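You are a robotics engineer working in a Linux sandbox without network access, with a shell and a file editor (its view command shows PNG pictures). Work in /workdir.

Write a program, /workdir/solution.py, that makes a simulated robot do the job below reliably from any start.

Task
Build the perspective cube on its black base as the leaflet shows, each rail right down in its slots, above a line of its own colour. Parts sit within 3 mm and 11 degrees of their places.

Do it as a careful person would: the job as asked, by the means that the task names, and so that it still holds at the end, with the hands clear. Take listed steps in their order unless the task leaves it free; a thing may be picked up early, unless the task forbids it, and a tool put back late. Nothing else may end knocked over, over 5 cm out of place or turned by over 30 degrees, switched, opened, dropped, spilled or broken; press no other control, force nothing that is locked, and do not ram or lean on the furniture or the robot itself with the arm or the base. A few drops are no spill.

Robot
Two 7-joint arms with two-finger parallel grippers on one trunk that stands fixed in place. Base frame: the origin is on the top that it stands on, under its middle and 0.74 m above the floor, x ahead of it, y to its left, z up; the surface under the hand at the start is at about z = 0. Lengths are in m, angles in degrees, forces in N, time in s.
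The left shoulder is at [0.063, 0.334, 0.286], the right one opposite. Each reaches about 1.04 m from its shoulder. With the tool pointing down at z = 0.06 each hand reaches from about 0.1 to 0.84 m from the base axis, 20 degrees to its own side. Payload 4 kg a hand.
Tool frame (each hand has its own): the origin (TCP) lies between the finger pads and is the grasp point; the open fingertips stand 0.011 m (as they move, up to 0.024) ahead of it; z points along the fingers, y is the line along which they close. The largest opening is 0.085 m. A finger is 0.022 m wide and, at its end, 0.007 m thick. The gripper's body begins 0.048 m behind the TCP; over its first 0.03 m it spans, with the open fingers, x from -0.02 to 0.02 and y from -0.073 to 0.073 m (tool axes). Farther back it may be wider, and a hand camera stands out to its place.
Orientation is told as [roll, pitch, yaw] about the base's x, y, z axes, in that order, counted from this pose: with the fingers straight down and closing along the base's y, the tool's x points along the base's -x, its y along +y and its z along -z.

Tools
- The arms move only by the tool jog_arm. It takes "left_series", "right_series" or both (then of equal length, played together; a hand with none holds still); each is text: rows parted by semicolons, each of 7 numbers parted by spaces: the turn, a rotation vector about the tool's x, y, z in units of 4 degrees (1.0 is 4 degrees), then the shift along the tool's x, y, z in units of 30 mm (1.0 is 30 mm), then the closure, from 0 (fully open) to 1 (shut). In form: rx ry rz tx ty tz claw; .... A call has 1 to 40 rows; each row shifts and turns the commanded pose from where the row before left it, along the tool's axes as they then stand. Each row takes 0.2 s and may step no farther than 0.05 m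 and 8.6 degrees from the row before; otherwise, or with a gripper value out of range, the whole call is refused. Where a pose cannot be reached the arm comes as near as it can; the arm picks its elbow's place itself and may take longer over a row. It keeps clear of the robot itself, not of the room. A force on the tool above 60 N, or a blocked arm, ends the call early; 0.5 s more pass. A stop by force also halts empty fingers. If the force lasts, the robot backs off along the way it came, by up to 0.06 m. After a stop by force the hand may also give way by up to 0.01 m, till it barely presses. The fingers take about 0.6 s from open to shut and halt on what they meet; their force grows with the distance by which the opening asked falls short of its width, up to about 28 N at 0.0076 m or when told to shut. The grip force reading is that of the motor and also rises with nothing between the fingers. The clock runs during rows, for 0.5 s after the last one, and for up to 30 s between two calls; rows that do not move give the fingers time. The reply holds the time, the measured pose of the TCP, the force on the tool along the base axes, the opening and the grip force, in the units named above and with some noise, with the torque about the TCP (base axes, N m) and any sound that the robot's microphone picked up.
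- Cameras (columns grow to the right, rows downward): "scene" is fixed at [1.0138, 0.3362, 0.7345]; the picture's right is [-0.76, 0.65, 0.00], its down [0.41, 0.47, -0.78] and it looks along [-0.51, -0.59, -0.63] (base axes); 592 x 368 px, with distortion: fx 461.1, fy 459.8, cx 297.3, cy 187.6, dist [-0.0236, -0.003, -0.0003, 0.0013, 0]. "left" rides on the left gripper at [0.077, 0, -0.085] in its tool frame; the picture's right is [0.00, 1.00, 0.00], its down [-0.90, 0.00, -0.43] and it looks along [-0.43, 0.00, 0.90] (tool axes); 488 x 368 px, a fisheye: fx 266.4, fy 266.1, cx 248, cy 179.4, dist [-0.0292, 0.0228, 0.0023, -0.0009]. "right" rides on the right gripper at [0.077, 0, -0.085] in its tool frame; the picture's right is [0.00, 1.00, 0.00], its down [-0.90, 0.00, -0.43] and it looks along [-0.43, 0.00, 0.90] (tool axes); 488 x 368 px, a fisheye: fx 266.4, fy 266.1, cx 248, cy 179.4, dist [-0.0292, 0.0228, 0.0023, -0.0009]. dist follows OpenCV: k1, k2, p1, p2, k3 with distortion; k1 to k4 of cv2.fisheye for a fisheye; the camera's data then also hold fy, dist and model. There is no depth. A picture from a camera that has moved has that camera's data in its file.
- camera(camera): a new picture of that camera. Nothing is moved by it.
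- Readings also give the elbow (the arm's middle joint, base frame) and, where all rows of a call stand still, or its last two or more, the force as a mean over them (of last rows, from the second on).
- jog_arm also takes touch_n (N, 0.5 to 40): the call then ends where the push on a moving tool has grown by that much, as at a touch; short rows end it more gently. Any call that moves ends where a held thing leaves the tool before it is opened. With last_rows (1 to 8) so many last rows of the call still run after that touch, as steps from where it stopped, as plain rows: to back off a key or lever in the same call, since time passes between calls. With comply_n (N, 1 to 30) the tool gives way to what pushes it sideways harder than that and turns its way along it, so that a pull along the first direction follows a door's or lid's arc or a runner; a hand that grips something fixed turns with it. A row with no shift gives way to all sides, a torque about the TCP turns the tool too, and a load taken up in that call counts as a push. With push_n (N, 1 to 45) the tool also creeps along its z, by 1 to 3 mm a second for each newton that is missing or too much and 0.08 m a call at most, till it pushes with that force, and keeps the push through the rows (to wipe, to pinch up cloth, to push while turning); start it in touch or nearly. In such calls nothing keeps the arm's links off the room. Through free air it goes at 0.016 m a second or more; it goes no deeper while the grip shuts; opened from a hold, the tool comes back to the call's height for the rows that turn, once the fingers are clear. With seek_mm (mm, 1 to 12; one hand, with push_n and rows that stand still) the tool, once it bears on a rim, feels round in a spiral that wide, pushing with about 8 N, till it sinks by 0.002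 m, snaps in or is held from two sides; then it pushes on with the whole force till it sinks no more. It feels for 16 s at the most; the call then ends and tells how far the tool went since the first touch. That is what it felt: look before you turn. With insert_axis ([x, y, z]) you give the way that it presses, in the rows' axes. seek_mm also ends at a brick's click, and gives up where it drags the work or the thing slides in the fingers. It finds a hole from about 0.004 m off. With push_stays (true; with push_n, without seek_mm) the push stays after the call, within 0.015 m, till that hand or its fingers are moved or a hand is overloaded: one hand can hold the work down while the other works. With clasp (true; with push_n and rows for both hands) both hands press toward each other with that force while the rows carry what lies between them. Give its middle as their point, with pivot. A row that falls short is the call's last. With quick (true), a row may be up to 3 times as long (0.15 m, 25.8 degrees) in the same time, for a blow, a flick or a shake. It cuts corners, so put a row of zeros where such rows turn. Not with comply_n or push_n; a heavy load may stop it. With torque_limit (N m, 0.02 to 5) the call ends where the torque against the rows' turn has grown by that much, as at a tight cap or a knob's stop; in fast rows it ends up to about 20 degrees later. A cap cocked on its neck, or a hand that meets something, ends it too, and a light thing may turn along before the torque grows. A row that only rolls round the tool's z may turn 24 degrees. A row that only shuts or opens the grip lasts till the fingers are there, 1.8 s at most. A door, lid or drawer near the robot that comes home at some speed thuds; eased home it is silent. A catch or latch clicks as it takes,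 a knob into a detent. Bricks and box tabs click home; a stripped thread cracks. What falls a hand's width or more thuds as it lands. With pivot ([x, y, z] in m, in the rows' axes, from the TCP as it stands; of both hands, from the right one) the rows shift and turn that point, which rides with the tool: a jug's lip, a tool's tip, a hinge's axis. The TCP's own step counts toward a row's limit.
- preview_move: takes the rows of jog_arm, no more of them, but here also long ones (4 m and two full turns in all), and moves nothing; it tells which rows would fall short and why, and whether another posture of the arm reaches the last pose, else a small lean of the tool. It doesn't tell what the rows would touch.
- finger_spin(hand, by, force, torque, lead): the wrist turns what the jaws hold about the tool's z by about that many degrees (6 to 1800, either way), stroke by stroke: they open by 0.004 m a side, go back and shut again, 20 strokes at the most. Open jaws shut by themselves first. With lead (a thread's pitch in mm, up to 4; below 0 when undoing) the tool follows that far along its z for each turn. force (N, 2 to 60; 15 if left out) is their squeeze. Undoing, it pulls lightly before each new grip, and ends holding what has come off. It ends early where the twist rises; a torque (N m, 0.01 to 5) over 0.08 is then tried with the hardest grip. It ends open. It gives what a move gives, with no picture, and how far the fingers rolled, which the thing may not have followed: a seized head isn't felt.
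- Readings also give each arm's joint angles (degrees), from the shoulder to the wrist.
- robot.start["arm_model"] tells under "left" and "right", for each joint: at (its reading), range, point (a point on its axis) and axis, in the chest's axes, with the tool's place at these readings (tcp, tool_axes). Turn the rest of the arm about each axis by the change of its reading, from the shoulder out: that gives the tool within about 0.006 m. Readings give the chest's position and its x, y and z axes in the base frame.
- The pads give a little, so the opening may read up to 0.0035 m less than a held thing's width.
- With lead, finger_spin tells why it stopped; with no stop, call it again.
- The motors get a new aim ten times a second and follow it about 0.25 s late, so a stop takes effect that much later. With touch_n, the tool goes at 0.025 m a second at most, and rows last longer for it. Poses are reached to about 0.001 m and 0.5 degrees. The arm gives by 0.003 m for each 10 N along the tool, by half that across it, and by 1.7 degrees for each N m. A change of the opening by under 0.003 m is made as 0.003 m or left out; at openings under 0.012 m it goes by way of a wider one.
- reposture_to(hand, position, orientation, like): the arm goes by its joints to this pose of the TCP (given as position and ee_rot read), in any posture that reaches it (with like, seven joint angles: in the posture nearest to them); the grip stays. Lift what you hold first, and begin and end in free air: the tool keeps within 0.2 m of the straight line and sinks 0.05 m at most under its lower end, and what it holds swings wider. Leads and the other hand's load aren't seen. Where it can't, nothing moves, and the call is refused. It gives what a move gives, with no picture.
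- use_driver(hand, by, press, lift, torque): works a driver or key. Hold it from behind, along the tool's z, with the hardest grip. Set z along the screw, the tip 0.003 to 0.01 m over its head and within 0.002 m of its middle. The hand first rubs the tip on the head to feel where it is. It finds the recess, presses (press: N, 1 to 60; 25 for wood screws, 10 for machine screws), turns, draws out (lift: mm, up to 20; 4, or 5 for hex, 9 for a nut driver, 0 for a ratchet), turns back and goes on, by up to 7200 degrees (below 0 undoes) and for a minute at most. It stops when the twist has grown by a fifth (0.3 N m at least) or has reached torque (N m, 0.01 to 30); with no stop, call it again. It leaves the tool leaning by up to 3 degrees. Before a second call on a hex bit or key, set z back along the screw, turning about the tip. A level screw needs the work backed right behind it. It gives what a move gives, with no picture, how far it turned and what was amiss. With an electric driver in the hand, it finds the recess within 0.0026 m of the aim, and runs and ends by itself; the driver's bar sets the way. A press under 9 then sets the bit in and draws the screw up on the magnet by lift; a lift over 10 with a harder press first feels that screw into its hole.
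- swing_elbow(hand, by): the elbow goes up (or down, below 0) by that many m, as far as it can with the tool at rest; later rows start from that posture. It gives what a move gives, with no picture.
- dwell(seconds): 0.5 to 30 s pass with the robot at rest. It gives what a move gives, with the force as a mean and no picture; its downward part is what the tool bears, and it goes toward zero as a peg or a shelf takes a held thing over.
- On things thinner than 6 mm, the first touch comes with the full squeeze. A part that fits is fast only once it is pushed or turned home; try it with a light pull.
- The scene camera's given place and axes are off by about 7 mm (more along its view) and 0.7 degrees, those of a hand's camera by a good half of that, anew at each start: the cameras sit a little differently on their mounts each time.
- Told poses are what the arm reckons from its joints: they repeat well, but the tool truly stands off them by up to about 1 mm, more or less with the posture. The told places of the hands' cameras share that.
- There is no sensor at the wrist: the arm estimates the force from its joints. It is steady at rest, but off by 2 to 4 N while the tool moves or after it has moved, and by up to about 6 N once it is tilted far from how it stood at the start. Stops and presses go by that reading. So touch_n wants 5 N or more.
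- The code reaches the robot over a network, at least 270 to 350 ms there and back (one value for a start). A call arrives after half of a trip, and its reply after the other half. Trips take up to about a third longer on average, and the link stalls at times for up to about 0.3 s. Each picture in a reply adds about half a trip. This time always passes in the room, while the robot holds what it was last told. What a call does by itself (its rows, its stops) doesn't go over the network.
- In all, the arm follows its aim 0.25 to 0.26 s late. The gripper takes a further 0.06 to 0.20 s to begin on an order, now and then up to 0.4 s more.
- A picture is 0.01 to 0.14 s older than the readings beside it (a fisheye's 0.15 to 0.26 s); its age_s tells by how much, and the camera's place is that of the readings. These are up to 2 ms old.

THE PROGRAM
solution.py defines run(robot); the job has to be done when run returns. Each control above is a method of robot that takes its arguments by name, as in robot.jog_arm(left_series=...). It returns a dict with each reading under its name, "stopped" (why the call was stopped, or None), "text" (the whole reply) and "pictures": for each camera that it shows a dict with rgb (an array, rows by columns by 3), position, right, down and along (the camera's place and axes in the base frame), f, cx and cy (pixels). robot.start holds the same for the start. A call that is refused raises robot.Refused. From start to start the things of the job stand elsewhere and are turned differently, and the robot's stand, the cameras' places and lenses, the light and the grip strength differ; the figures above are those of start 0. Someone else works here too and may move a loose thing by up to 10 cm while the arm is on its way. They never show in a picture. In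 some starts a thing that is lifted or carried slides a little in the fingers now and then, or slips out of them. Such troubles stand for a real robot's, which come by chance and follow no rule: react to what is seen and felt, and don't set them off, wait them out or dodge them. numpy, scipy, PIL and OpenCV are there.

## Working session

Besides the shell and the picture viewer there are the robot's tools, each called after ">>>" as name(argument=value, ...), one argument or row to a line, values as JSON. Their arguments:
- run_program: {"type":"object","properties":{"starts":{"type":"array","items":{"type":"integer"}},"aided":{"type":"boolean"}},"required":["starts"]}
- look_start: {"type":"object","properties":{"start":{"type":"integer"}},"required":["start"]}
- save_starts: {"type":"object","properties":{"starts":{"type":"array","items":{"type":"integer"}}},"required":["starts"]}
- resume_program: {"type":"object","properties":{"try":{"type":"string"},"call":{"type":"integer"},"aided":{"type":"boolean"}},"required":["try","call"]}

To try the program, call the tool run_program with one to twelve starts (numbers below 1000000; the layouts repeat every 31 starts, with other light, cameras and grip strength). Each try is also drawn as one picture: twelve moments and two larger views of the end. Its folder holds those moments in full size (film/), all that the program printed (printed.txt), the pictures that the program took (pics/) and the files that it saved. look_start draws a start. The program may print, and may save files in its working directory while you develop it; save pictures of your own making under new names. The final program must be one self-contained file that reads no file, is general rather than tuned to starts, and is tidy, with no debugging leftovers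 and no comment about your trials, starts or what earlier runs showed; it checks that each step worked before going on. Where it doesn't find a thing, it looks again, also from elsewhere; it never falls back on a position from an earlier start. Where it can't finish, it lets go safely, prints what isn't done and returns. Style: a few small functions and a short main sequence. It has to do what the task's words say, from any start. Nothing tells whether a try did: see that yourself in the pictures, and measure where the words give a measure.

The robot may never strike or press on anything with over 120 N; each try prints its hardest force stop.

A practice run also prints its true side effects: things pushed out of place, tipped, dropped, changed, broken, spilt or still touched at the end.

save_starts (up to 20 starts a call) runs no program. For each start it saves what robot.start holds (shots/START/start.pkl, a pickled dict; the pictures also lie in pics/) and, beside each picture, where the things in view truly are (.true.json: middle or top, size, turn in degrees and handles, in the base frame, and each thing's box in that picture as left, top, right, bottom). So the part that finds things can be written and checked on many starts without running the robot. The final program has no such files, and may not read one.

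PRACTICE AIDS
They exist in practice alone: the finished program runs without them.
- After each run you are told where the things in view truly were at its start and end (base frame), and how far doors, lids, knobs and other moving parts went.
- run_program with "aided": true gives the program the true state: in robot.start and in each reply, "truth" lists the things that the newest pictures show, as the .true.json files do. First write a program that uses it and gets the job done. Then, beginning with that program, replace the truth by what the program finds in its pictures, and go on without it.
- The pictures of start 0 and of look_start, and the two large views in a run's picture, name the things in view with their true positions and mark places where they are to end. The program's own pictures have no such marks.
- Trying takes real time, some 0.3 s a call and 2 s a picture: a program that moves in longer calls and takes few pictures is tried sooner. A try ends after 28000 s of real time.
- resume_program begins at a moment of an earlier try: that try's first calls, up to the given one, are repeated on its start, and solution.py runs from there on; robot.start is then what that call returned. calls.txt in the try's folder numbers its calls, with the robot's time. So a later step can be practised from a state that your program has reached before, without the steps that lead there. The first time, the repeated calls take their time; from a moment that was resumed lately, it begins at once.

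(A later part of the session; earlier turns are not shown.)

```bash
cd /workdir && cat src/30_view.py src/40_fit.py src/50_find.py
```

```text
# ---------------------------------------------------------------- pictures

def camera_pose(picture):
    pose = shift(*picture["position"])
    pose[:3, :3] = Rotation.from_matrix(np.array([picture[k] for k in ("right", "down", "along")]).T).as_matrix()
    return pose


def hidden(points, eye, pose, boxes):
    """Which points the boxes at a pose hide from an eye."""
    points, eye, boxes = apply(inv(pose), points).T, apply(inv(pose), eye)[:, None], np.array(boxes)[..., None]
    with np.errstate(divide="ignore", invalid="ignore"):
        a, b = (boxes[:, 0] + 0.3 * MM - points) / (eye - points), (boxes[:, 1] - 0.3 * MM - points) / (eye - points)
    enter, leave = np.minimum(a, b).max(axis=1), np.maximum(a, b).min(axis=1)
    return ((leave > np.maximum(enter, 0)) & (enter < 1)).any(axis=0)


def sample(image, pixels):
    """The picture's values at an array of pixel places, rows by columns by 2."""
    return cv2.remap(image, pixels.astype(np.float32), None, cv2.INTER_LINEAR, borderMode=cv2.BORDER_REPLICATE)


class View:
    """A picture of the hand camera, with the pose that the tool had."""

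    def __init__(self, picture, tool, mount, balance, opening):
        self.lens, self.tool, self.mount, self.balance, self.fingers = picture, tool, mount, balance, finger_boxes(opening)
        self.rgb = cv2.GaussianBlur(picture["rgb"].astype(np.float32), (0, 0), 0.5)
        grey = self.rgb.mean(axis=2, keepdims=True)
        self.image = (grey + 2 * (self.rgb - grey)) / np.percentile(grey, 75)

    @property
    def camera(self):
        return self.tool @ self.mount

    def project(self, points):
        """The pixels of points given in the camera's frame."""
        radius = np.maximum(norm(points[..., :2], axis=-1), 1e-9)
        theta = np.arctan2(radius, points[..., 2])
        scale = theta * np.polyval([*self.lens["dist"][::-1], 1], theta ** 2) / radius
        return points[..., :2] * scale[..., None] * (self.lens["f"], self.lens["fy"]) + (self.lens["cx"], self.lens["cy"])

    def sees(self, points, parts=()):
        """Which points (base frame) lie in the picture and behind neither the fingers nor the parts."""
        size = np.array(self.rgb.shape[1::-1])
        off = self.project(apply(inv(self.camera), points)) - size / 2
        seen = (np.abs(off) < size / 2 - 6).all(axis=1) & (norm(off, axis=1) < 0.9 * norm(size / 2))
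        for pose, boxes in [(self.tool, self.fingers)] + [(part.pose, part.shape.boxes) for part in parts]:
            seen[seen] = ~hidden(points[seen], self.camera[:3, 3], pose, boxes)
        return seen

    def in_line(self, part, others):
        """The others that lie near enough to the line of sight to hide some of a part."""
        line = np.linspace(part.centre, self.camera[:3, 3], 20)
        return [other for other in others if other is not part and
                norm(line - other.centre, axis=1).min() < norm(part.shape.half) + norm(other.shape.half)]

    def outline(self, part, others, seen_as):
        """A part's visible edge points, their pixels and the normals there."""
        visible = self.sees(apply(part.pose, part.shape.points), [part, *self.in_line(part, others)])
        points, directions = part.shape.points[visible], part.shape.directions[visible]
        pixels = self.project(apply(seen_as, points))
        along = self.project(apply(seen_as, points + MM * directions)) - pixels
        return points, pixels, unit(along)[:, ::-1] * (-1, 1)

    def find_edges(self, pixels, normals, reach):
        """The offset of the clearest edge along each normal; NaN where there is none."""
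        if not len(pixels):
            return np.zeros(0)
        offsets = np.arange(-reach - 1, reach + 1.01, 0.25)
        profiles = sample(self.image, pixels[:, None] + offsets[:, None] * normals[:, None])
        steps, offsets = norm(profiles[:, 6:] - profiles[:, :-6], axis=2), offsets[3:-3]
        left, middle, right = steps[:, :-2], steps[:, 1:-1], steps[:, 2:]
        peaks = (middle >= left) & (middle > right) & (middle > 0.05)
        best = (peaks * np.sqrt(middle) * (1 - 0.5 * (offsets[1:-1] / reach) ** 2)).argmax(axis=1)
        a, b, c, found = (v[np.arange(len(best)), best] for v in (left, middle, right, peaks))
        return np.where(found, offsets[best + 1] + 0.125 * (c - a) / np.maximum(2 * b - a - c, 1e-9), np.nan)

    @cached_property
    def edge_maps(self):
        """How clearly an edge runs near each pixel, for eight directions of its normal."""
        dx, dy = (cv2.Sobel(self.image, -1, *order) / 8 for order in ((1, 0), (0, 1)))
        slopes = np.array([norm(np.cos(a) * dx + np.sin(a) * dy, axis=2) for a in np.arange(8) * np.pi / 8])
        maps = np.tanh(np.maximum(slopes - np.roll(slopes, 4, axis=0), 0) / 0.06).astype(np.float32)
        return np.array([cv2.GaussianBlur(m, (0, 0), 0.8) for m in maps])

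    @cached_property
    def colours(self):
        """How strongly each pixel shows each colour; for wood, how warm its tone is."""
        red, green, blue = np.log(cv2.GaussianBlur(self.rgb, (0, 0), 0.7) * self.balance + 8).transpose(2, 0, 1)
        return {"red": np.clip((red - green - 0.4) / 0.3, 0, 1) * (red - green > 1.5 * (green - blue)),
                "green": np.clip((np.minimum(green - red, green - blue) - 0.15) / 0.2, 0, 1),
                "blue": np.clip((blue - (red + green) / 2 - 0.17) / 0.15, 0, 1),
                "wood": (2 * red - green - blue) * (red > green) * (green - blue > np.maximum(0.05, 0.6 * (red - green))),
                "light": np.exp(np.minimum(red, blue))}


# ---------------------------------------------------------------- fitting shapes to pictures

@dataclass(eq=False)
class Part:
    kind: str
    pose: np.ndarray
    quality: float = 0.0
    misses: int = 0

    @property
    def shape(self):
        return SHAPES[self.kind]

    @property
    def centre(self):
        return self.pose[:3, 3]


def align(part, views, others, seen_as, spread, reaches):
    """Finds unknowns, each within about its spread, that lay a part's edges on those of the views.

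    seen_as(unknowns, view) is the part's pose in that camera. Also returns the share of edges that fit."""
    x, spread = np.zeros(len(spread)), np.array(spread)
    for reach in reaches:
        misfits, slopes = [np.zeros(0)], [np.zeros((0, len(x)))]
        for view in views:
            points, pixels, normals = view.outline(part, others, seen_as(x, view))
            moved = np.array([view.project(apply(seen_as(x + 0.01 * d, view), points)) for d in np.diag(spread)])
            slopes.append(100 * ((moved - pixels) * normals).sum(axis=2).T)
            misfits.append(view.find_edges(pixels, normals, reach))
        misfit, slope = np.concatenate(misfits), np.vstack(slopes)
        count, found, step = len(misfit), ~np.isnan(misfit), np.zeros(len(x))
        misfit, slope = misfit[found], slope[found]
        for _ in range(6):
            weighted = slope.T / (1 + ((misfit - slope @ step) / (0.3 * reach)) ** 2)
            step = np.linalg.solve(weighted @ slope + np.eye(len(x)), weighted @ misfit - x / spread)
        x += step * spread
    return x, np.exp(-((misfit - slope @ step) / 0.7) ** 2).sum() / (count + 10)


def colour_share(part, views, others):
    """How much of a rail's or a post's middle line shows its colour; 1 for other things."""
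    shown, seen = 1.0, 1
    for view in views if part.kind in ("red", "green", "blue") else ():
        line = apply(part.pose, np.outer(np.linspace(-0.059, 0.059, 12), part.shape.half == part.shape.half.max()))
        values = sample(view.colours[part.kind], view.project(apply(inv(view.camera), line))[None])[0]
        visible = view.sees(line, view.in_line(part, others))
        shown, seen = shown + values[visible].sum(), seen + visible.sum()
    return shown / seen


def refit(part, views, others, spread, about=None, reaches=(4, 2.5, 1.5, 1.5), by_colour=True):
    """The part as the views show it. spread: mm and degrees along the axes of the frame `about`."""
    about = shift(*part.centre) if about is None else about
    others = [other for other in others if other is not part]

    def moved(x):
        return about @ twist(x) @ inv(about) @ part.pose

    x, quality = align(part, views, others, lambda x, view: inv(view.camera) @ moved(x),
                       np.multiply(spread, [MM] * 3 + [1] * 3), reaches)
    seen = Part(part.kind, moved(x), quality, part.misses)
    if by_colour:
        seen.quality *= min(1, colour_share(seen, views, others) / 0.45)
    return seen


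def turn_right_way(part, views, others):
    """Turns a part to the look-alike position that its slots, holes or tongues bear out; says if that was another."""
    def evidence(way):
        total, turned = 0.0, Part(part.kind, part.pose @ way)
        for view in views:
            _, pixels, normals = view.outline(turned, others, inv(view.camera) @ turned.pose)
            total += (np.nan_to_num(np.exp(-(view.find_edges(pixels, normals, 1.5) / 0.9) ** 2)) - 0.45).sum()
        return total + 4 * (gap(way, turn())[1] < 1)

    others = [other for other in others if other is not part]
    way = max(MISTAKABLE[part.kind], key=evidence)
    part.pose = part.pose @ way
    return gap(way, turn())[1] > 1


def best_guesses(kind, poses, offsets, views, others, count=3):
    """Tries each pose at each offset against the edges of the views; returns the likeliest as parts."""
    guesses = []
    for pose in poses:
        total, seen = np.zeros(len(offsets)), 10
        for view in views:
            seen_as = inv(view.camera) @ pose
            points, _, normals = (a[::2] for a in view.outline(Part(kind, pose), others, seen_as))
            pixels = view.project(apply(seen_as, points) + (offsets @ view.camera[:3, :3])[:, None])
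            u, v = np.clip(np.rint(pixels), 0, np.array(view.rgb.shape[1::-1]) - 1).astype(int).transpose(2, 0, 1)
            direction = np.rint(np.arctan2(normals[:, 1], normals[:, 0]) / np.pi * 8).astype(int) % 8
            total, seen = total + view.edge_maps[direction, v, u].sum(axis=1), seen + len(points)
        guesses.append(Part(kind, shift(*offsets[total.argmax()]) @ pose, total.max() / seen))
    return sorted(guesses, key=lambda guess: -guess.quality)[:count]


def grid(*ranges):
    """All points of a grid; each range is (from, to, step) in mm."""
    return MM * np.array(list(product(*(np.arange(a, b + step / 2, step) for a, b, step in ranges))))


def calibrate(base, views, others=()):
    """Finds how the camera truly sits on the hand, and where the base is, from views of the base."""
    mount = views[0].mount
    x, quality = align(base, views, others,
                       lambda x, view: inv(view.tool @ twist(x[:6]) @ mount) @ base.pose @ twist(x[6:]),
                       [6 * MM] * 3 + [1] * 3 + [10 * MM, 10 * MM, 0.1 * MM, 0.02, 0.02, 3], (12, 8, 5, 3, 2, 1.5, 1.5))
    mount[:] = twist(x[:6]) @ mount
    base.pose, base.quality = base.pose @ twist(x[6:]), quality


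def balance_colours(base, views):
    """Takes out the colour cast of light and camera, so that the base looks grey."""
    points = apply(base.pose, grid((-60, 60, 24), (-60, 60, 24), (0, 0, 1)))
    tones = [sample(view.rgb, view.project(apply(inv(view.camera), points))[None])[0][view.sees(points)] for view in views]
    tone = np.median(np.vstack(tones), axis=0)
    for view in views:
        view.balance[:] = tone.mean() / tone
        del view.colours


# ---------------------------------------------------------------- finding things

CELL = 3
PLAN = grid((0, 720, CELL), (-900, 330, CELL), (0, 0, 1)).reshape(720 // CELL + 1, -1, 3)
TRAY_TOP, BASE_TOP = 0.009, 0.027


def layer(views, colour, height, share=50, plan=PLAN):
    """A map of a level plane: how much of a colour each cell shows, as a percentile over the views."""
    cells, maps = (plan + (0, 0, height)).reshape(-1, 3), []
    for view in views:
        values = sample(view.colours[colour], view.project(apply(inv(view.camera), cells)).reshape(len(plan), -1, 2))
        seen = unit(view.camera[:3, 3] - cells)[:, 2] > 0.62
        seen[seen] = view.sees(cells[seen])
        maps.append(np.where(seen, values.ravel(), np.inf))
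    maps, count = np.sort(maps, axis=0), np.isfinite(maps).sum(axis=0)
    values = np.where(count > 1, maps[(count - 1) * share // 100, np.arange(len(cells))], 0)
    return values.reshape(plan.shape[:2]).astype(np.float32)


def footprint(yaw, *rectangles):
    """A filter that averages a map over rectangles (x range, y range in mm) turned by a yaw."""
    size = int(np.abs(rectangles).max() * 1.42 / CELL)
    cells = apply(turn(z=-yaw), grid(*[(-size * CELL, size * CELL, CELL)] * 2, (0, 0, 1)))[:, :2] / MM
    inside = np.any([((cells >= low) & (cells <= high)).all(axis=1) for low, high in map(np.transpose, rectangles)], axis=0)
    return (inside / inside.sum()).reshape(2 * size + 1, -1).astype(np.float32)


def peaks(scores, yaws, least, apart):
    """Level poses at the local maxima of one score map for each yaw, the highest first."""
    best = np.max(scores, axis=0)
    best = best + 0.01 * ndimage.gaussian_filter(best, 3)
    cells = np.argwhere((best == ndimage.maximum_filter(best, 2 * (apart // CELL) + 1)) & (best > least))
    return [shift(*PLAN[i, j]) @ turn(z=yaws[np.argmax([score[i, j] for score in scores])])
            for i, j in sorted(cells, key=lambda cell: -best[tuple(cell)])]


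def find_base(views):
    """The base, turned so that its green lines run along its x."""
    yaws, along, sides = range(-90, 90, 3), (-75, 75), [(-PITCH - 6, -PITCH + 6), (PITCH - 6, PITCH + 6)]
    red, green = (layer(views, colour, BASE_TOP, 100) for colour in ("red", "green"))
    scores = [np.min([cv2.filter2D(green, -1, footprint(yaw, (along, side))) for side in sides]
                     + [cv2.filter2D(red, -1, footprint(yaw, (side, along))) for side in sides], axis=0) for yaw in yaws]
    found = peaks(scores, yaws, 0.25, 100)
    return Part("base", shift(z=BASE_TOP) @ found[0]) if found else None


def nearest_views(views, point, count=4):
    views = [view for view in views if view.sees(point[None])[0]]
    return sorted(views, key=lambda view: norm((view.camera[:3, 3] - point) * (1, 1, 0.5)))[:count]


def block_places(views):
    """Rough places for blocks, the likeliest first: each as a spot, ways to lie there, and offsets to try."""
    upright = [turn(z=yaw) for yaw in range(0, 360, 10)]
    tumbled = [way @ turn(x=x, y=y) for x, y in ((0, 90), (0, -90), (90, 0), (-90, 0), (0, 180)) for way in upright]
    tilted = [turn(x=x, y=y) @ way for x, y in ((0, 20), (0, -20), (20, 0), (-20, 0)) for way in upright]
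    askew = [way @ turn(y=y) for y in (90, 180) for way in tilted]
    flat, leaning = upright + tumbled, tilted + askew
    for height, ways, count in ((0.029, upright, 24), (0.029, tilted, 14), (0.029, tumbled, 14), (0.047, flat, 14),
                                (0.038, leaning, 14), (0.056, leaning, 14), (0.076, flat, 14)):
        tone = layer(views, "wood", height + 0.009)
        wood = np.clip((tone - np.median(tone[tone > 0.2])) / 0.45, 0, 1)
        score = cv2.filter2D(wood, -1, footprint(0, [(-13, 13)] * 2)) - 0.5 * ndimage.uniform_filter(wood, 31)
        for spot in peaks([score], [0], 0.2, 12)[:count]:
            yield shift(z=height) @ spot, ways, grid((-12, 12, 2), (-12, 12, 2), (-9, 5, 4.5))


def bar_places(kind, views, known):
    """The same for rails or posts: lying, standing, or leaning in any way."""
    lying, yaws = layer(views, kind, 0.022), range(0, 180, 4)
    scores = [cv2.filter2D(lying, -1, footprint(yaw, [(-64, 64), (-8, 8)])) for yaw in yaws]
    along = turn(y=90 * (kind == "blue"))
    for spot in peaks(scores, yaws, 0.6, 12):
        ways = [turn(z=yaw) @ turn(x=roll) @ along for yaw in (-2, 0, 2) for roll in (0, 90)]
        yield shift(z=0.018) @ spot, ways, grid((-10, 10, 2), (-10, 10, 2), (-9, 18, 4.5))
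    if kind == "blue":
        score = ndimage.uniform_filter(np.min([layer(views, kind, z) for z in (0.06, 0.09, 0.12)], axis=0), 4)
        for spot in peaks([score], [0], 0.25, 18):
            ways = [turn(z=yaw) for yaw in range(0, 90, 15)]
            yield shift(z=0.092) @ spot, ways, grid((-6, 6, 2), (-6, 6, 2), (-18, 18, 3))
    ways = [turn(0, *aside) @ turn(x=roll) @ along
            for aside in product(range(-12, 13, 6), repeat=2) for roll in (0, 30, 60)]
    for share in (40, 10):
        for spot in stray_lines(kind, views, known, share):
            yield spot, ways, grid((-9, 9, 3), (-9, 9, 3), (-15, 15, 3))


def places(kind, views, known, seats):
    """All rough places for a kind of part; the last ones are part way into a seat."""
    yield from block_places(views) if kind == "block" else bar_places(kind, views, known)
    ways = [turn(x=x, y=y) for x in (-10, 0, 10) for y in range(-24, 25, 4)]
    for seat in seats:
        yield seat, ways, grid((-12, 12, 3), (-12, 12, 3), (0, 30, 3))


def stray_lines(kind, views, known, share):
    """Poses whose x runs through space that shows a colour for which no known part accounts."""
    for view in views:
        stray = view.colours[kind].copy()
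        for part in known:
            if part.kind == kind and view.sees(part.centre[None])[0]:
                pixels = view.project(apply(inv(view.camera) @ part.pose, part.shape.cloud))
                cv2.fillConvexPoly(stray, cv2.convexHull(np.rint(pixels).astype(np.int32)), 0)
        view.colours["stray"] = cv2.GaussianBlur(stray, (0, 0), 4)
    size, ways = 2 * CELL * MM, [turn(z=yaw) @ turn(y=pitch) for yaw in range(0, 360, 5) for pitch in range(0, 90, 6)]
    volume = np.dstack([layer(views, "stray", z, share, PLAN[::2, ::2]) for z in np.arange(0, 0.26, size)])
    cells, run = np.argwhere(volume > 0.4), grid((-60, 60, 15), (0, 0, 1), (0, 0, 1)) / size
    scores = np.array([ndimage.map_coordinates(volume, (cells[:, None] + apply(way, run)).T, order=1).mean(axis=0)
                       for way in ways])
    for _ in range(10):
        if scores.max(initial=0) > 0.35:
            way, cell = np.unravel_index(scores.argmax(), scores.shape)
            yield shift(*PLAN[0, 0] + cells[cell] * size) @ ways[way]
            scores[:, norm(cells - cells[cell], axis=1) < 3.5] = 0


def overlap(a, b):
    """Whether two parts would fill much of the same space."""
    cloud = apply(b.pose, b.shape.cloud) + (0, 0, 0.004 * (a.kind == "base"))
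    return (distances(cloud, a.pose, a.shape.boxes) == 0).mean() > 0.2


def rests(part, others):
    """Whether a part lies on the table or on one of the others, and fills the space of none."""
    cloud = apply(part.pose, part.shape.cloud)
    lowest = cloud[:, 2].min()
    borne = lowest < 0.02 or any(distances(cloud, other.pose, other.shape.boxes).min() < 0.006 for other in others)
    squeezed = any(distances([part.centre], other.pose, other.shape.boxes)[0] < 0.66 * part.shape.half.min()
                   for other in others)
    return borne and lowest > -0.006 and not squeezed and not any(overlap(other, part) for other in others)


def find_parts(kind, views, known, wanted, seats):
    """Up to so many parts of a kind that the views show, other than those known."""
    found, likely = list(known), []
    for spot, ways, offsets in places(kind, views, found, seats):
        near = nearest_views(views, spot[:3, 3])
        if len(near) < 2 or any(overlap(part, Part(kind, spot @ ways[0])) for part in found if part.kind != "base"):
            continue
        guesses = best_guesses(kind, [spot @ way for way in ways], offsets, near[:3], found)
        fits = [refit(guess, near, found, (4, 4, 4, tilt, tilt, 8), reaches=(3, 2, 2, 1.5, 1.5))
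                for guess in guesses for tilt in (0.3, 8)]
        part = max(fits, key=lambda fit: fit.quality + 0.06 * (np.abs(fit.pose[2, :3]).max() > 0.999))
        if part.quality > 0.48 and rests(part, found):
            (found if part.quality > 0.58 else likely).append(part)
        if len(found) == len(known) + wanted:
            break
    for part in sorted(likely, key=lambda fit: -fit.quality):
        if rests(part, found):
            found.append(part)
    return found[len(known):][:wanted]


def find_leaflet(views, base):
    """The leaflet leans back from a foot that shows as a long bright edge behind the base."""
    light, yaws = layer(views, "light", 0) * (PLAN[..., 0] < base.centre[0] + 0.05), range(-45, 46, 3)
    light /= np.median(light[light > 0])
    scores = [(cv2.filter2D(light, -1, footprint(yaw, [(-12, 0), (-210, 210)]))
               - cv2.filter2D(light, -1, footprint(yaw, [(0, 12), (-210, 210)]))) * (PLAN[..., 0] < base.centre[0])
              for yaw in yaws]
    return [Part("leaflet", foot @ turn(y=-31) @ shift(z=0.15)) for foot in peaks(scores, yaws, 0.3, 200)[:1]]


def find_racks(posts):
    """Each rack holds two posts upright, 0.08 m apart."""
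    pairs = [(a.centre, b.centre) for a, b in combinations(posts, 2) if abs(norm(a.centre - b.centre) - 0.08) < 0.005]
    return [Part("rack", shift(*(a + b)[:2] / 2, 0.018) @ turn(z=np.degrees(np.arctan2(a[0] - b[0], b[1] - a[1]))))
            for a, b in pairs]
```

```bash
cd /workdir && cat src/55_cube.py src/60_bench.py src/65_grips.py
```

```text
# ---------------------------------------------------------------- the cube

CUBE_TURNS = [turn(*vector) for vector in Rotation.create_group("O").as_rotvec(degrees=True)]
ALIKE = {"block": [turn()],
         "blue": [t for t in CUBE_TURNS if abs(t[2, 2]) > 0.5],
         **dict.fromkeys(("red", "green"), [t for t in CUBE_TURNS if abs(t[0, 0] * t[2, 2]) > 0.5])}
SPUN = {"block": [t for t in CUBE_TURNS if t[2, 2] > 0.5],
        "blue": ALIKE["blue"],
        **dict.fromkeys(("red", "green"), [t for t in CUBE_TURNS if abs(t[0, 0]) > 0.5])}
MISTAKABLE = {"block": CUBE_TURNS, "blue": [turn()], **dict.fromkeys(("red", "green"), [turn(), turn(x=90)])}


@dataclass(eq=False)
class Seat:
    """A place for a part. Its anchors are points on the parts of the seats that bear it."""
    name: str
    kind: str
    on_base: np.ndarray
    anchors: list = ()
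    depth: float = 0.014
    part: Part = None

    def pose(self, base):
        """Where the part is to go. A rail starts from the better seen block, and takes half its direction from the base."""
        pose = base.pose @ self.on_base
        points = [apply(seat.part.pose, MM * np.array(point))[:2] for seat, point in self.anchors]
        if len(points) == 1:
            pose[:2, 3] = points[0]
        elif points:
            span = (points[1] - points[0] + 0.14 * pose[:2, 0]) / 2
            better = np.argmax([seat.part.quality for seat, _ in self.anchors])
            pose = shift(*points[better] + (0.5 - better) * span, pose[2, 3]) @ turn(z=np.degrees(np.arctan2(*span[::-1])))
        return pose

    def accept(self, part, base):
        """Counts a part as built in if it sits here, right down."""
        target = base.pose @ self.on_base
        for pose in [part.pose @ way for way in ALIKE[self.kind] if part.kind == self.kind]:
            off = pose[:3, 3] - target[:3, 3]
            if norm(off[:2]) < 5 * MM and -8 * MM < off[2] < 6 * MM and gap(pose, target)[1] < 10:
                self.part, part.pose = part, shift(z=-off[2]) @ level(pose, 2 if self.kind == "blue" else 10)


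def leaflet_order():
    """The seats in the order of the leaflet: blocks, rails, posts, top blocks, top rails."""
    def at(k, x, z):
        return turn(z=90 * k) @ shift(x * MM, -PITCH * MM, z * MM)

    def rails(name, blocks, z):
        return [Seat("%s %s rail %d" % (name, kind, k // 2 + 1), kind, at(k, 0, z),
                     [(blocks[k], (15, 0, 0)), (blocks[(k + 1) % 4], (0, 15, 0))], 0.028)
                for k, kind in ((0, "green"), (2, "green"), (1, "red"), (3, "red"))]

    feet = [Seat("bottom block %d" % (k + 1), "block", at(k, -PITCH, 20)) for k in range(4)]
    posts = [Seat("post %d" % (k + 1), "blue", at(k, -PITCH, 105), [(feet[k], (0, 0, 20))]) for k in range(4)]
    tops = [Seat("top block %d" % (k + 1), "block", at(k, -PITCH, 190), [(posts[k], (0, 0, 75))]) for k in range(4)]
    return feet + rails("bottom", feet, 20) + posts + tops + rails("top", tops, 190)


# ---------------------------------------------------------------- the bench: what is where, and safe moves

class Bench:
    """What the robot knows of the work, and the looks and moves that depend on it."""

    def __init__(self, robot):
        self.robot, self.hand, self.helper = robot, Hand(robot, "right"), Hand(robot, "left")
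        self.told_mount = inv(self.hand.pose) @ camera_pose(robot.start["pictures"]["right"])
        self.mount, self.balance = self.told_mount.copy(), np.ones(3, np.float32)
        self.seats, self.base, self.loose, self.standing, self.spots = leaflet_order(), None, [], [], []
        self.held, self.in_hand, self.taken_from, self.tried = None, None, None, []

    @property
    def built(self):
        return [seat.part for seat in self.seats if seat.part]

    @property
    def empty_seats(self):
        return [seat for seat in self.seats if not seat.part]

    @property
    def holding(self):
        return bool(self.held) and self.hand.width > 0.005

    @property
    def parts(self):
        return [self.base] * bool(self.base) + self.standing + self.built + self.loose

    def look(self):
        picture = self.robot.camera(camera="right")["pictures"]["right"]
        self.hand.pose = camera_pose(picture) @ inv(self.told_mount)
        keep(self, picture)  #DBG
        return View(picture, self.hand.pose, self.mount, self.balance, self.hand.width)

    def look_from(self, poses):
        views = []
        for pose in poses:
            self.hand.move(pose)
            views.append(self.look())
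        return views

    def obstacles(self, *but):
        return np.vstack([np.zeros((0, 3))] + [apply(p.pose, p.shape.cloud) for p in self.parts if p not in but])

    def room(self, pose, opening, cloud, load=None):
        """The distance from the hand at a pose, and from its load, to a cloud of points."""
        near = cloud[distances(cloud, pose, [box(130, 110, (-350, 190))]) == 0]
        gaps = [distances(near, pose, finger_boxes(opening) + WRIST_BOXES)]
        if load:
            gaps.append(distances(near, pose @ self.in_hand, load.shape.boxes))
        lowest = min(apply(pose, list(product(*corners.T)))[:, 2].min() for corners in WRIST_BOXES)
        return min(np.min(gaps, initial=0.05), lowest - TRAY_TOP)

    def raised(self, pose, height):
        """The pose at another height, moved in or out and set more upright as far as the arm's reach asks."""
        bearing, distance, _, wrist, *tilt = self.hand.to_polar(pose)
        poses = (self.hand.from_polar(bearing, distance + out, height, wrist, *np.multiply(tilt, share))
                 for share in (1, 0.5, 0) for step in np.arange(0, 0.2, 0.01) for out in (-step, step))
        return next((p for p in poses if self.hand.margin(p) > 0), shift(z=height - pose[2, 3]) @ pose)

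    def arch(self, start, goal):
        """Way points up, across and down, at the lowest height that keeps well clear of everything, or clear enough."""
        hand, cloud = self.hand, self.obstacles()
        opening, margin = max(hand.opening, hand.width), min(hand.margin(start), 0)
        up, down = (min(0.012, 0.7 * self.room(pose, opening, cloud, self.held) - 0.001) for pose in (start, goal))
        heights = np.arange(max(start[2, 3], goal[2, 3]), 0.48, 0.015)
        for (slack, share), height in product(((5, 1), (5, 0.5), (25, 1), (25, 0.5)), heights):
            first, second = self.raised(start, height), self.raised(goal, height)
            if all(hand.margin(pose) > margin - slack and self.room(pose, opening, cloud, self.held) >= share * least
                   for a, b, least in ((first, second, 0.02), (start, first, up), (second, goal, down))
                   for pose in hand.path(a, b, pace=0.4)):
                return first, second, goal
        raise Setback("there is no clear way")

    def step_aside(self, pose):
        """A pose level with this one, and near it, from which the hand and its load can rise freely."""
        def clearance(aside):
            way = hand.path(pose, aside, pace=0.2) + hand.path(aside, self.raised(aside, max(aside[2, 3], 0.36)), pace=0.4)
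            return min(min(self.room(p, max(hand.opening, hand.width), cloud, self.held), 0.012) for p in way)

        hand, cloud = self.hand, self.obstacles()
        steps = [turn(z=way)[:3, 0] * length for length in (0.03, 0.06, 0.1) for way in range(0, 360, 45)]
        return max([pose] + [shift(*step) @ pose for step in steps if hand.margin(shift(*step) @ pose) > -5], key=clearance)

    def route(self, start, goal):
        """Way points to a goal; they go round what hangs over either end."""
        try:
            return self.arch(start, goal)
        except Setback:
            note("STEP ASIDE")  #DBG
            out = self.step_aside(start)
            return out, *self.arch(out, self.step_aside(goal)), goal

    def travel(self, goal):
        """Goes to a pose. The empty hand swings round high up, which keeps the elbow from drifting."""
        hand = self.hand
        if not self.held:
            here, there = (np.clip(hand.to_polar(pose)[:4], (-180, 0.33, 0.36, 30), (180, 0.33, 0.36, 330))
                           for pose in (hand.pose, goal))
            hand.move(*self.route(hand.pose, hand.from_polar(*here)))
            for stage in np.linspace(here, there, 2 + int(abs(here[0] - there[0]) / 70))[int(abs(hand.joints[2]) < 60):]:
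                hand.swing(hand.from_polar(*stage))
        hand.move(*self.route(hand.pose, goal))


def overview(hand, attempt):
    """Tool poses from which the camera covers all that the arm can reach; others for each attempt."""
    height, aside = 0.32 + 0.02 * (attempt % 3), (0, 8, -8, 4)[attempt % 4]
    return ([hand.from_polar(bearing + aside, 0.35, height) for bearing in (-64, -32, 0, 32, 64)]
            + [hand.from_polar(bearing - aside, 0.51, height, 180, 0, 8, 0) for bearing in (56, 32, 6, -20, -44)])


def locate_base(bench, views):
    """Finds the empty base and calibrates the camera on it, with closer looks from all sides."""
    base = find_base(views)
    if not base:
        raise Setback("the base was not found")
    calibrate(base, views)
    close = [shift(*base.centre[:2], z) @ turn(z=yaw) @ turn(y=pitch) @ DOWN @ shift(-0.025)
             for yaw, pitch, z in ((60, 0, 0.3), (130, -18, 0.15), (180, -8, 0.1), (230, -18, 0.15), (300, 0, 0.22))]
    calibrate(base, views + bench.look_from(close))
    balance_colours(base, views)
    bench.base, bench.standing = base, find_leaflet(views, base)
    note("base", show(bench.base), "mount", (bench.mount - bench.told_mount)[:3, 3] / MM, bench.balance)  #DBG


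def follow_base(bench, views):
    """Checks where the base is; if it has been moved, what is built on it has gone along."""
    guesses = [bench.base] + [Part("base", found.pose @ turn(z=yaw)) for found in [find_base(views)] if found
                              for yaw in (0, 180) if gap(found.pose @ turn(z=yaw), bench.base.pose)[1] < 90]
    fits = [refit(guess, views, bench.built, (5, 5, 0.1, 0.02, 0.02, 2), reaches=(5, 3, 2, 1.5)) for guess in guesses]
    seen = max(fits, key=lambda fit: fit.quality)
    note("base again", *map(show, fits))  #DBG
    if seen.quality > 0.55:
        bench.base.pose = seen.pose
        for seat in bench.seats:
            if seat.part and gap(seat.part.pose, seen.pose @ seat.on_base)[0] > 0.004:
                seat.part.pose = seen.pose @ seat.on_base


def take_stock(bench, views):
    """Checks the parts that were known, and looks for the others."""
    parts = []
    for part in bench.built + bench.loose:
        near = nearest_views(views, part.centre)
        seen = refit(part, near, bench.parts, (2, 2, 2, 3, 3, 3))
        note("again", show(seen), "moved %.1f" % (norm(seen.centre - part.centre) / MM), len(near))  #DBG
        if part in bench.loose:
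            parts += [seen] * int(seen.quality > 0.48)
        elif not near or seen.quality > 0.3:
            parts.append(part if gap(seen.pose, part.pose)[0] < 0.005 else seen)
    known = len(parts)
    for kind in ("blue", "red", "green", "block"):
        missing = sum(seat.kind == kind for seat in bench.seats) - sum(part.kind == kind for part in parts)
        next_seat = [bench.base.pose @ seat.on_base for seat in bench.empty_seats[:1] if seat.kind == kind]
        parts += find_parts(kind, views, [bench.base] + bench.standing + parts, missing, next_seat) if missing else []
    for part in parts[known:]:
        turn_right_way(part, nearest_views(views, part.centre), [bench.base] + parts)
    for part in parts:
        if part not in bench.built:
            part.pose = level(part.pose, 8)
    for seat in bench.seats:
        seat.part = None
        for part in parts:
            seat.accept(part, bench.base)
    bench.loose = [part for part in parts if part not in bench.built]
    for part in bench.loose:  #DBG
        note("found", show(part), against_truth(part))  #DBG


def survey(bench, attempt):
    """Looks over the whole bench from above."""
    poses = overview(bench.hand, attempt)
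    bench.travel(poses[0])
    bench.hand.opening = Hand.OPEN
    views = bench.look_from(poses)
    (follow_base if bench.base else locate_base)(bench, views)
    take_stock(bench, views)
    if not bench.spots:
        bench.standing += find_racks([part for part in bench.loose if part.kind == "blue"])
        bench.spots = [np.r_[part.centre[:2], TRAY_TOP] for part in bench.loose
                       if abs(bottom(part.kind, part.pose) - TRAY_TOP) < 0.003 and part.kind != "blue"]


# ---------------------------------------------------------------- choosing a part and a grip

HOVER, PLAY = 0.065, 0.010


def thickness(kind):
    return 0.040 if kind == "block" else 0.018


def bottom(kind, pose):
    return apply(pose, SHAPES[kind].cloud)[:, 2].min()


def grips(kind, pose):
    """Poses of the tool on a part, in its frame, that take it from above; each with what speaks against it."""
    upright = max(CUBE_TURNS, key=lambda way: (pose @ way)[2, 2])
    half = np.abs(upright[:3, :3].T) @ SHAPES[kind].half
    height, depth = 0.035 * (half[2] > 0.05), (0.001 if kind == "block" else 0.006) - fingertip(thickness(kind))
    return [(60 * abs(along) + 300 * shallow,
             upright @ turn(z=yaw) @ shift(along, 0, height) @ turn(y=pitch) @ DOWN @ shift(z=depth - shallow))
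            for yaw in (0, 90, 180, 270) if half[1 - yaw // 90 % 2] < 0.03
            for pitch in (0, -10, -20, -30, -35, -40, -45, 10, 20, 30, 45, 60)
            for along in ((0, -0.015, 0.015) if half[yaw // 90 % 2] > 0.05 else (0,)) for shallow in (0, 0.005)]


def off_the_floor(kind, pose, grip):
    """The grip, drawn back until the fingertips clear what the part lies on."""
    tips = apply(pose @ grip, [(x, 0, fingertip(thickness(kind))) for x in (-0.011, 0.011)])
    lack = max(bottom(kind, pose) + 0.003 - tips[:, 2].min(), 0)
    return grip @ shift(z=-lack / max(-(pose @ grip)[2, 2], 0.3))


def strain(bench, kind, tool, hover, cloud):
    """How awkward it is to come from a hovering pose and work at a tool pose; infinite if it can't be done."""
    tilt, poses = angle(-tool[2, 2]), (tool, shift(z=0.03) @ tool, hover)
    if tilt > 62 or abs(tool[2, 1]) > 0.5:
        return np.inf
    margin = min(map(bench.hand.margin, poses))
    room = min(bench.room(pose, thickness(kind) + PLAY, cloud) for pose in poses) if margin > 0 else 0
    if room < 0.001:
        return np.inf
    return tilt / 10 + tool[2, 0] + 2 * max(0, 1 - margin / 20) ** 2 + 8 * max(0, 1 - room / 0.02) ** 2


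def staleness(bench, tool):
    """What speaks against taking hold at a tool pose where that was tried before."""
    tries = sum(norm((tool - other) * (1, 1, 1, 20)) < 0.3 for other in bench.tried)
    return 2 * tries if tries < 3 else np.inf


def choose(bench, parts, target, ways):
    """Which of the parts is easiest to bring to a target pose, which way round, and with which grip."""
    best, choice = np.inf, None
    for part in parts:
        kind, cloud = part.kind, bench.obstacles(part)
        sets = [(cost + strain(bench, kind, target @ grip, shift(z=HOVER) @ target @ grip, cloud), grip)
                for cost, grip in grips(kind, target)]
        for (cost, grip), way in product(sorted(sets, key=lambda entry: entry[0]), ways):
            cost += 3 * norm(part.centre - target[:3, 3]) + part.misses
            if cost < best:
                grip = off_the_floor(kind, part.pose @ way, grip)
                tool = part.pose @ way @ grip
                cost += strain(bench, kind, tool, tool @ shift(z=-HOVER), cloud) + staleness(bench, tool)
                if cost < best:
                    best, choice = cost, (part, way, grip)
    if choice:  #DBG
        note("chose", show(choice[0]), "cost %.1f" % best, "pitch %.0f" % np.degrees(np.arcsin((target @ choice[2])[2, 0])), "yaw %.0f" % heading(target @ choice[2]), "tips", apply(choice[2], (0, 0, fingertip(thickness(kind)))) / MM)  #DBG
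    return choice


def can_take(bench, part, pose):
    """Whether a part at a pose can be taken with a grip that would also serve at a seat."""
    kind, cloud = part.kind, bench.obstacles(part)
    tools = (pose @ off_the_floor(kind, pose, grip) for _, grip in grips(kind, turn()) if grip[2, 0] < 0.1)
    return any(strain(bench, kind, tool, tool @ shift(z=-HOVER), cloud) < np.inf for tool in tools)


def resting_poses(bench, part):
    """Free places to lay a part down so that it can be taken again, with its right side up if possible.

    Their order changes each time that the part is handled."""
    kind, side, cloud, handled = part.kind, turn(y=-90), bench.obstacles(part), part.misses // 2
    spots = np.roll(sorted(bench.spots, key=lambda spot: -norm(cloud - spot, axis=1).min())[:5], -handled, axis=0)
    poses = [rack.pose @ shift(0, y, 0.074) for rack in bench.standing for y in (-0.04, 0.04)
             if (kind, rack.kind) == ("blue", "rack")]
    poses += [shift(*spot) @ shift(z=thickness(kind) / 2) @ turn(z=yaw + 90 * handled) @ lie
              for lie in {"block": (turn(), side), "blue": (side,)}.get(kind, (turn(),))
              for spot in spots for yaw in range(90, 450, 30)]
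    for pose in poses:
        above = cloud[cloud[:, 2] > bottom(kind, pose) + (0.016 if pose[2, 3] > 0.08 else 0)]
        if distances(above, pose, part.shape.boxes).min() > 0.016 and can_take(bench, part, pose):
            yield pose
```

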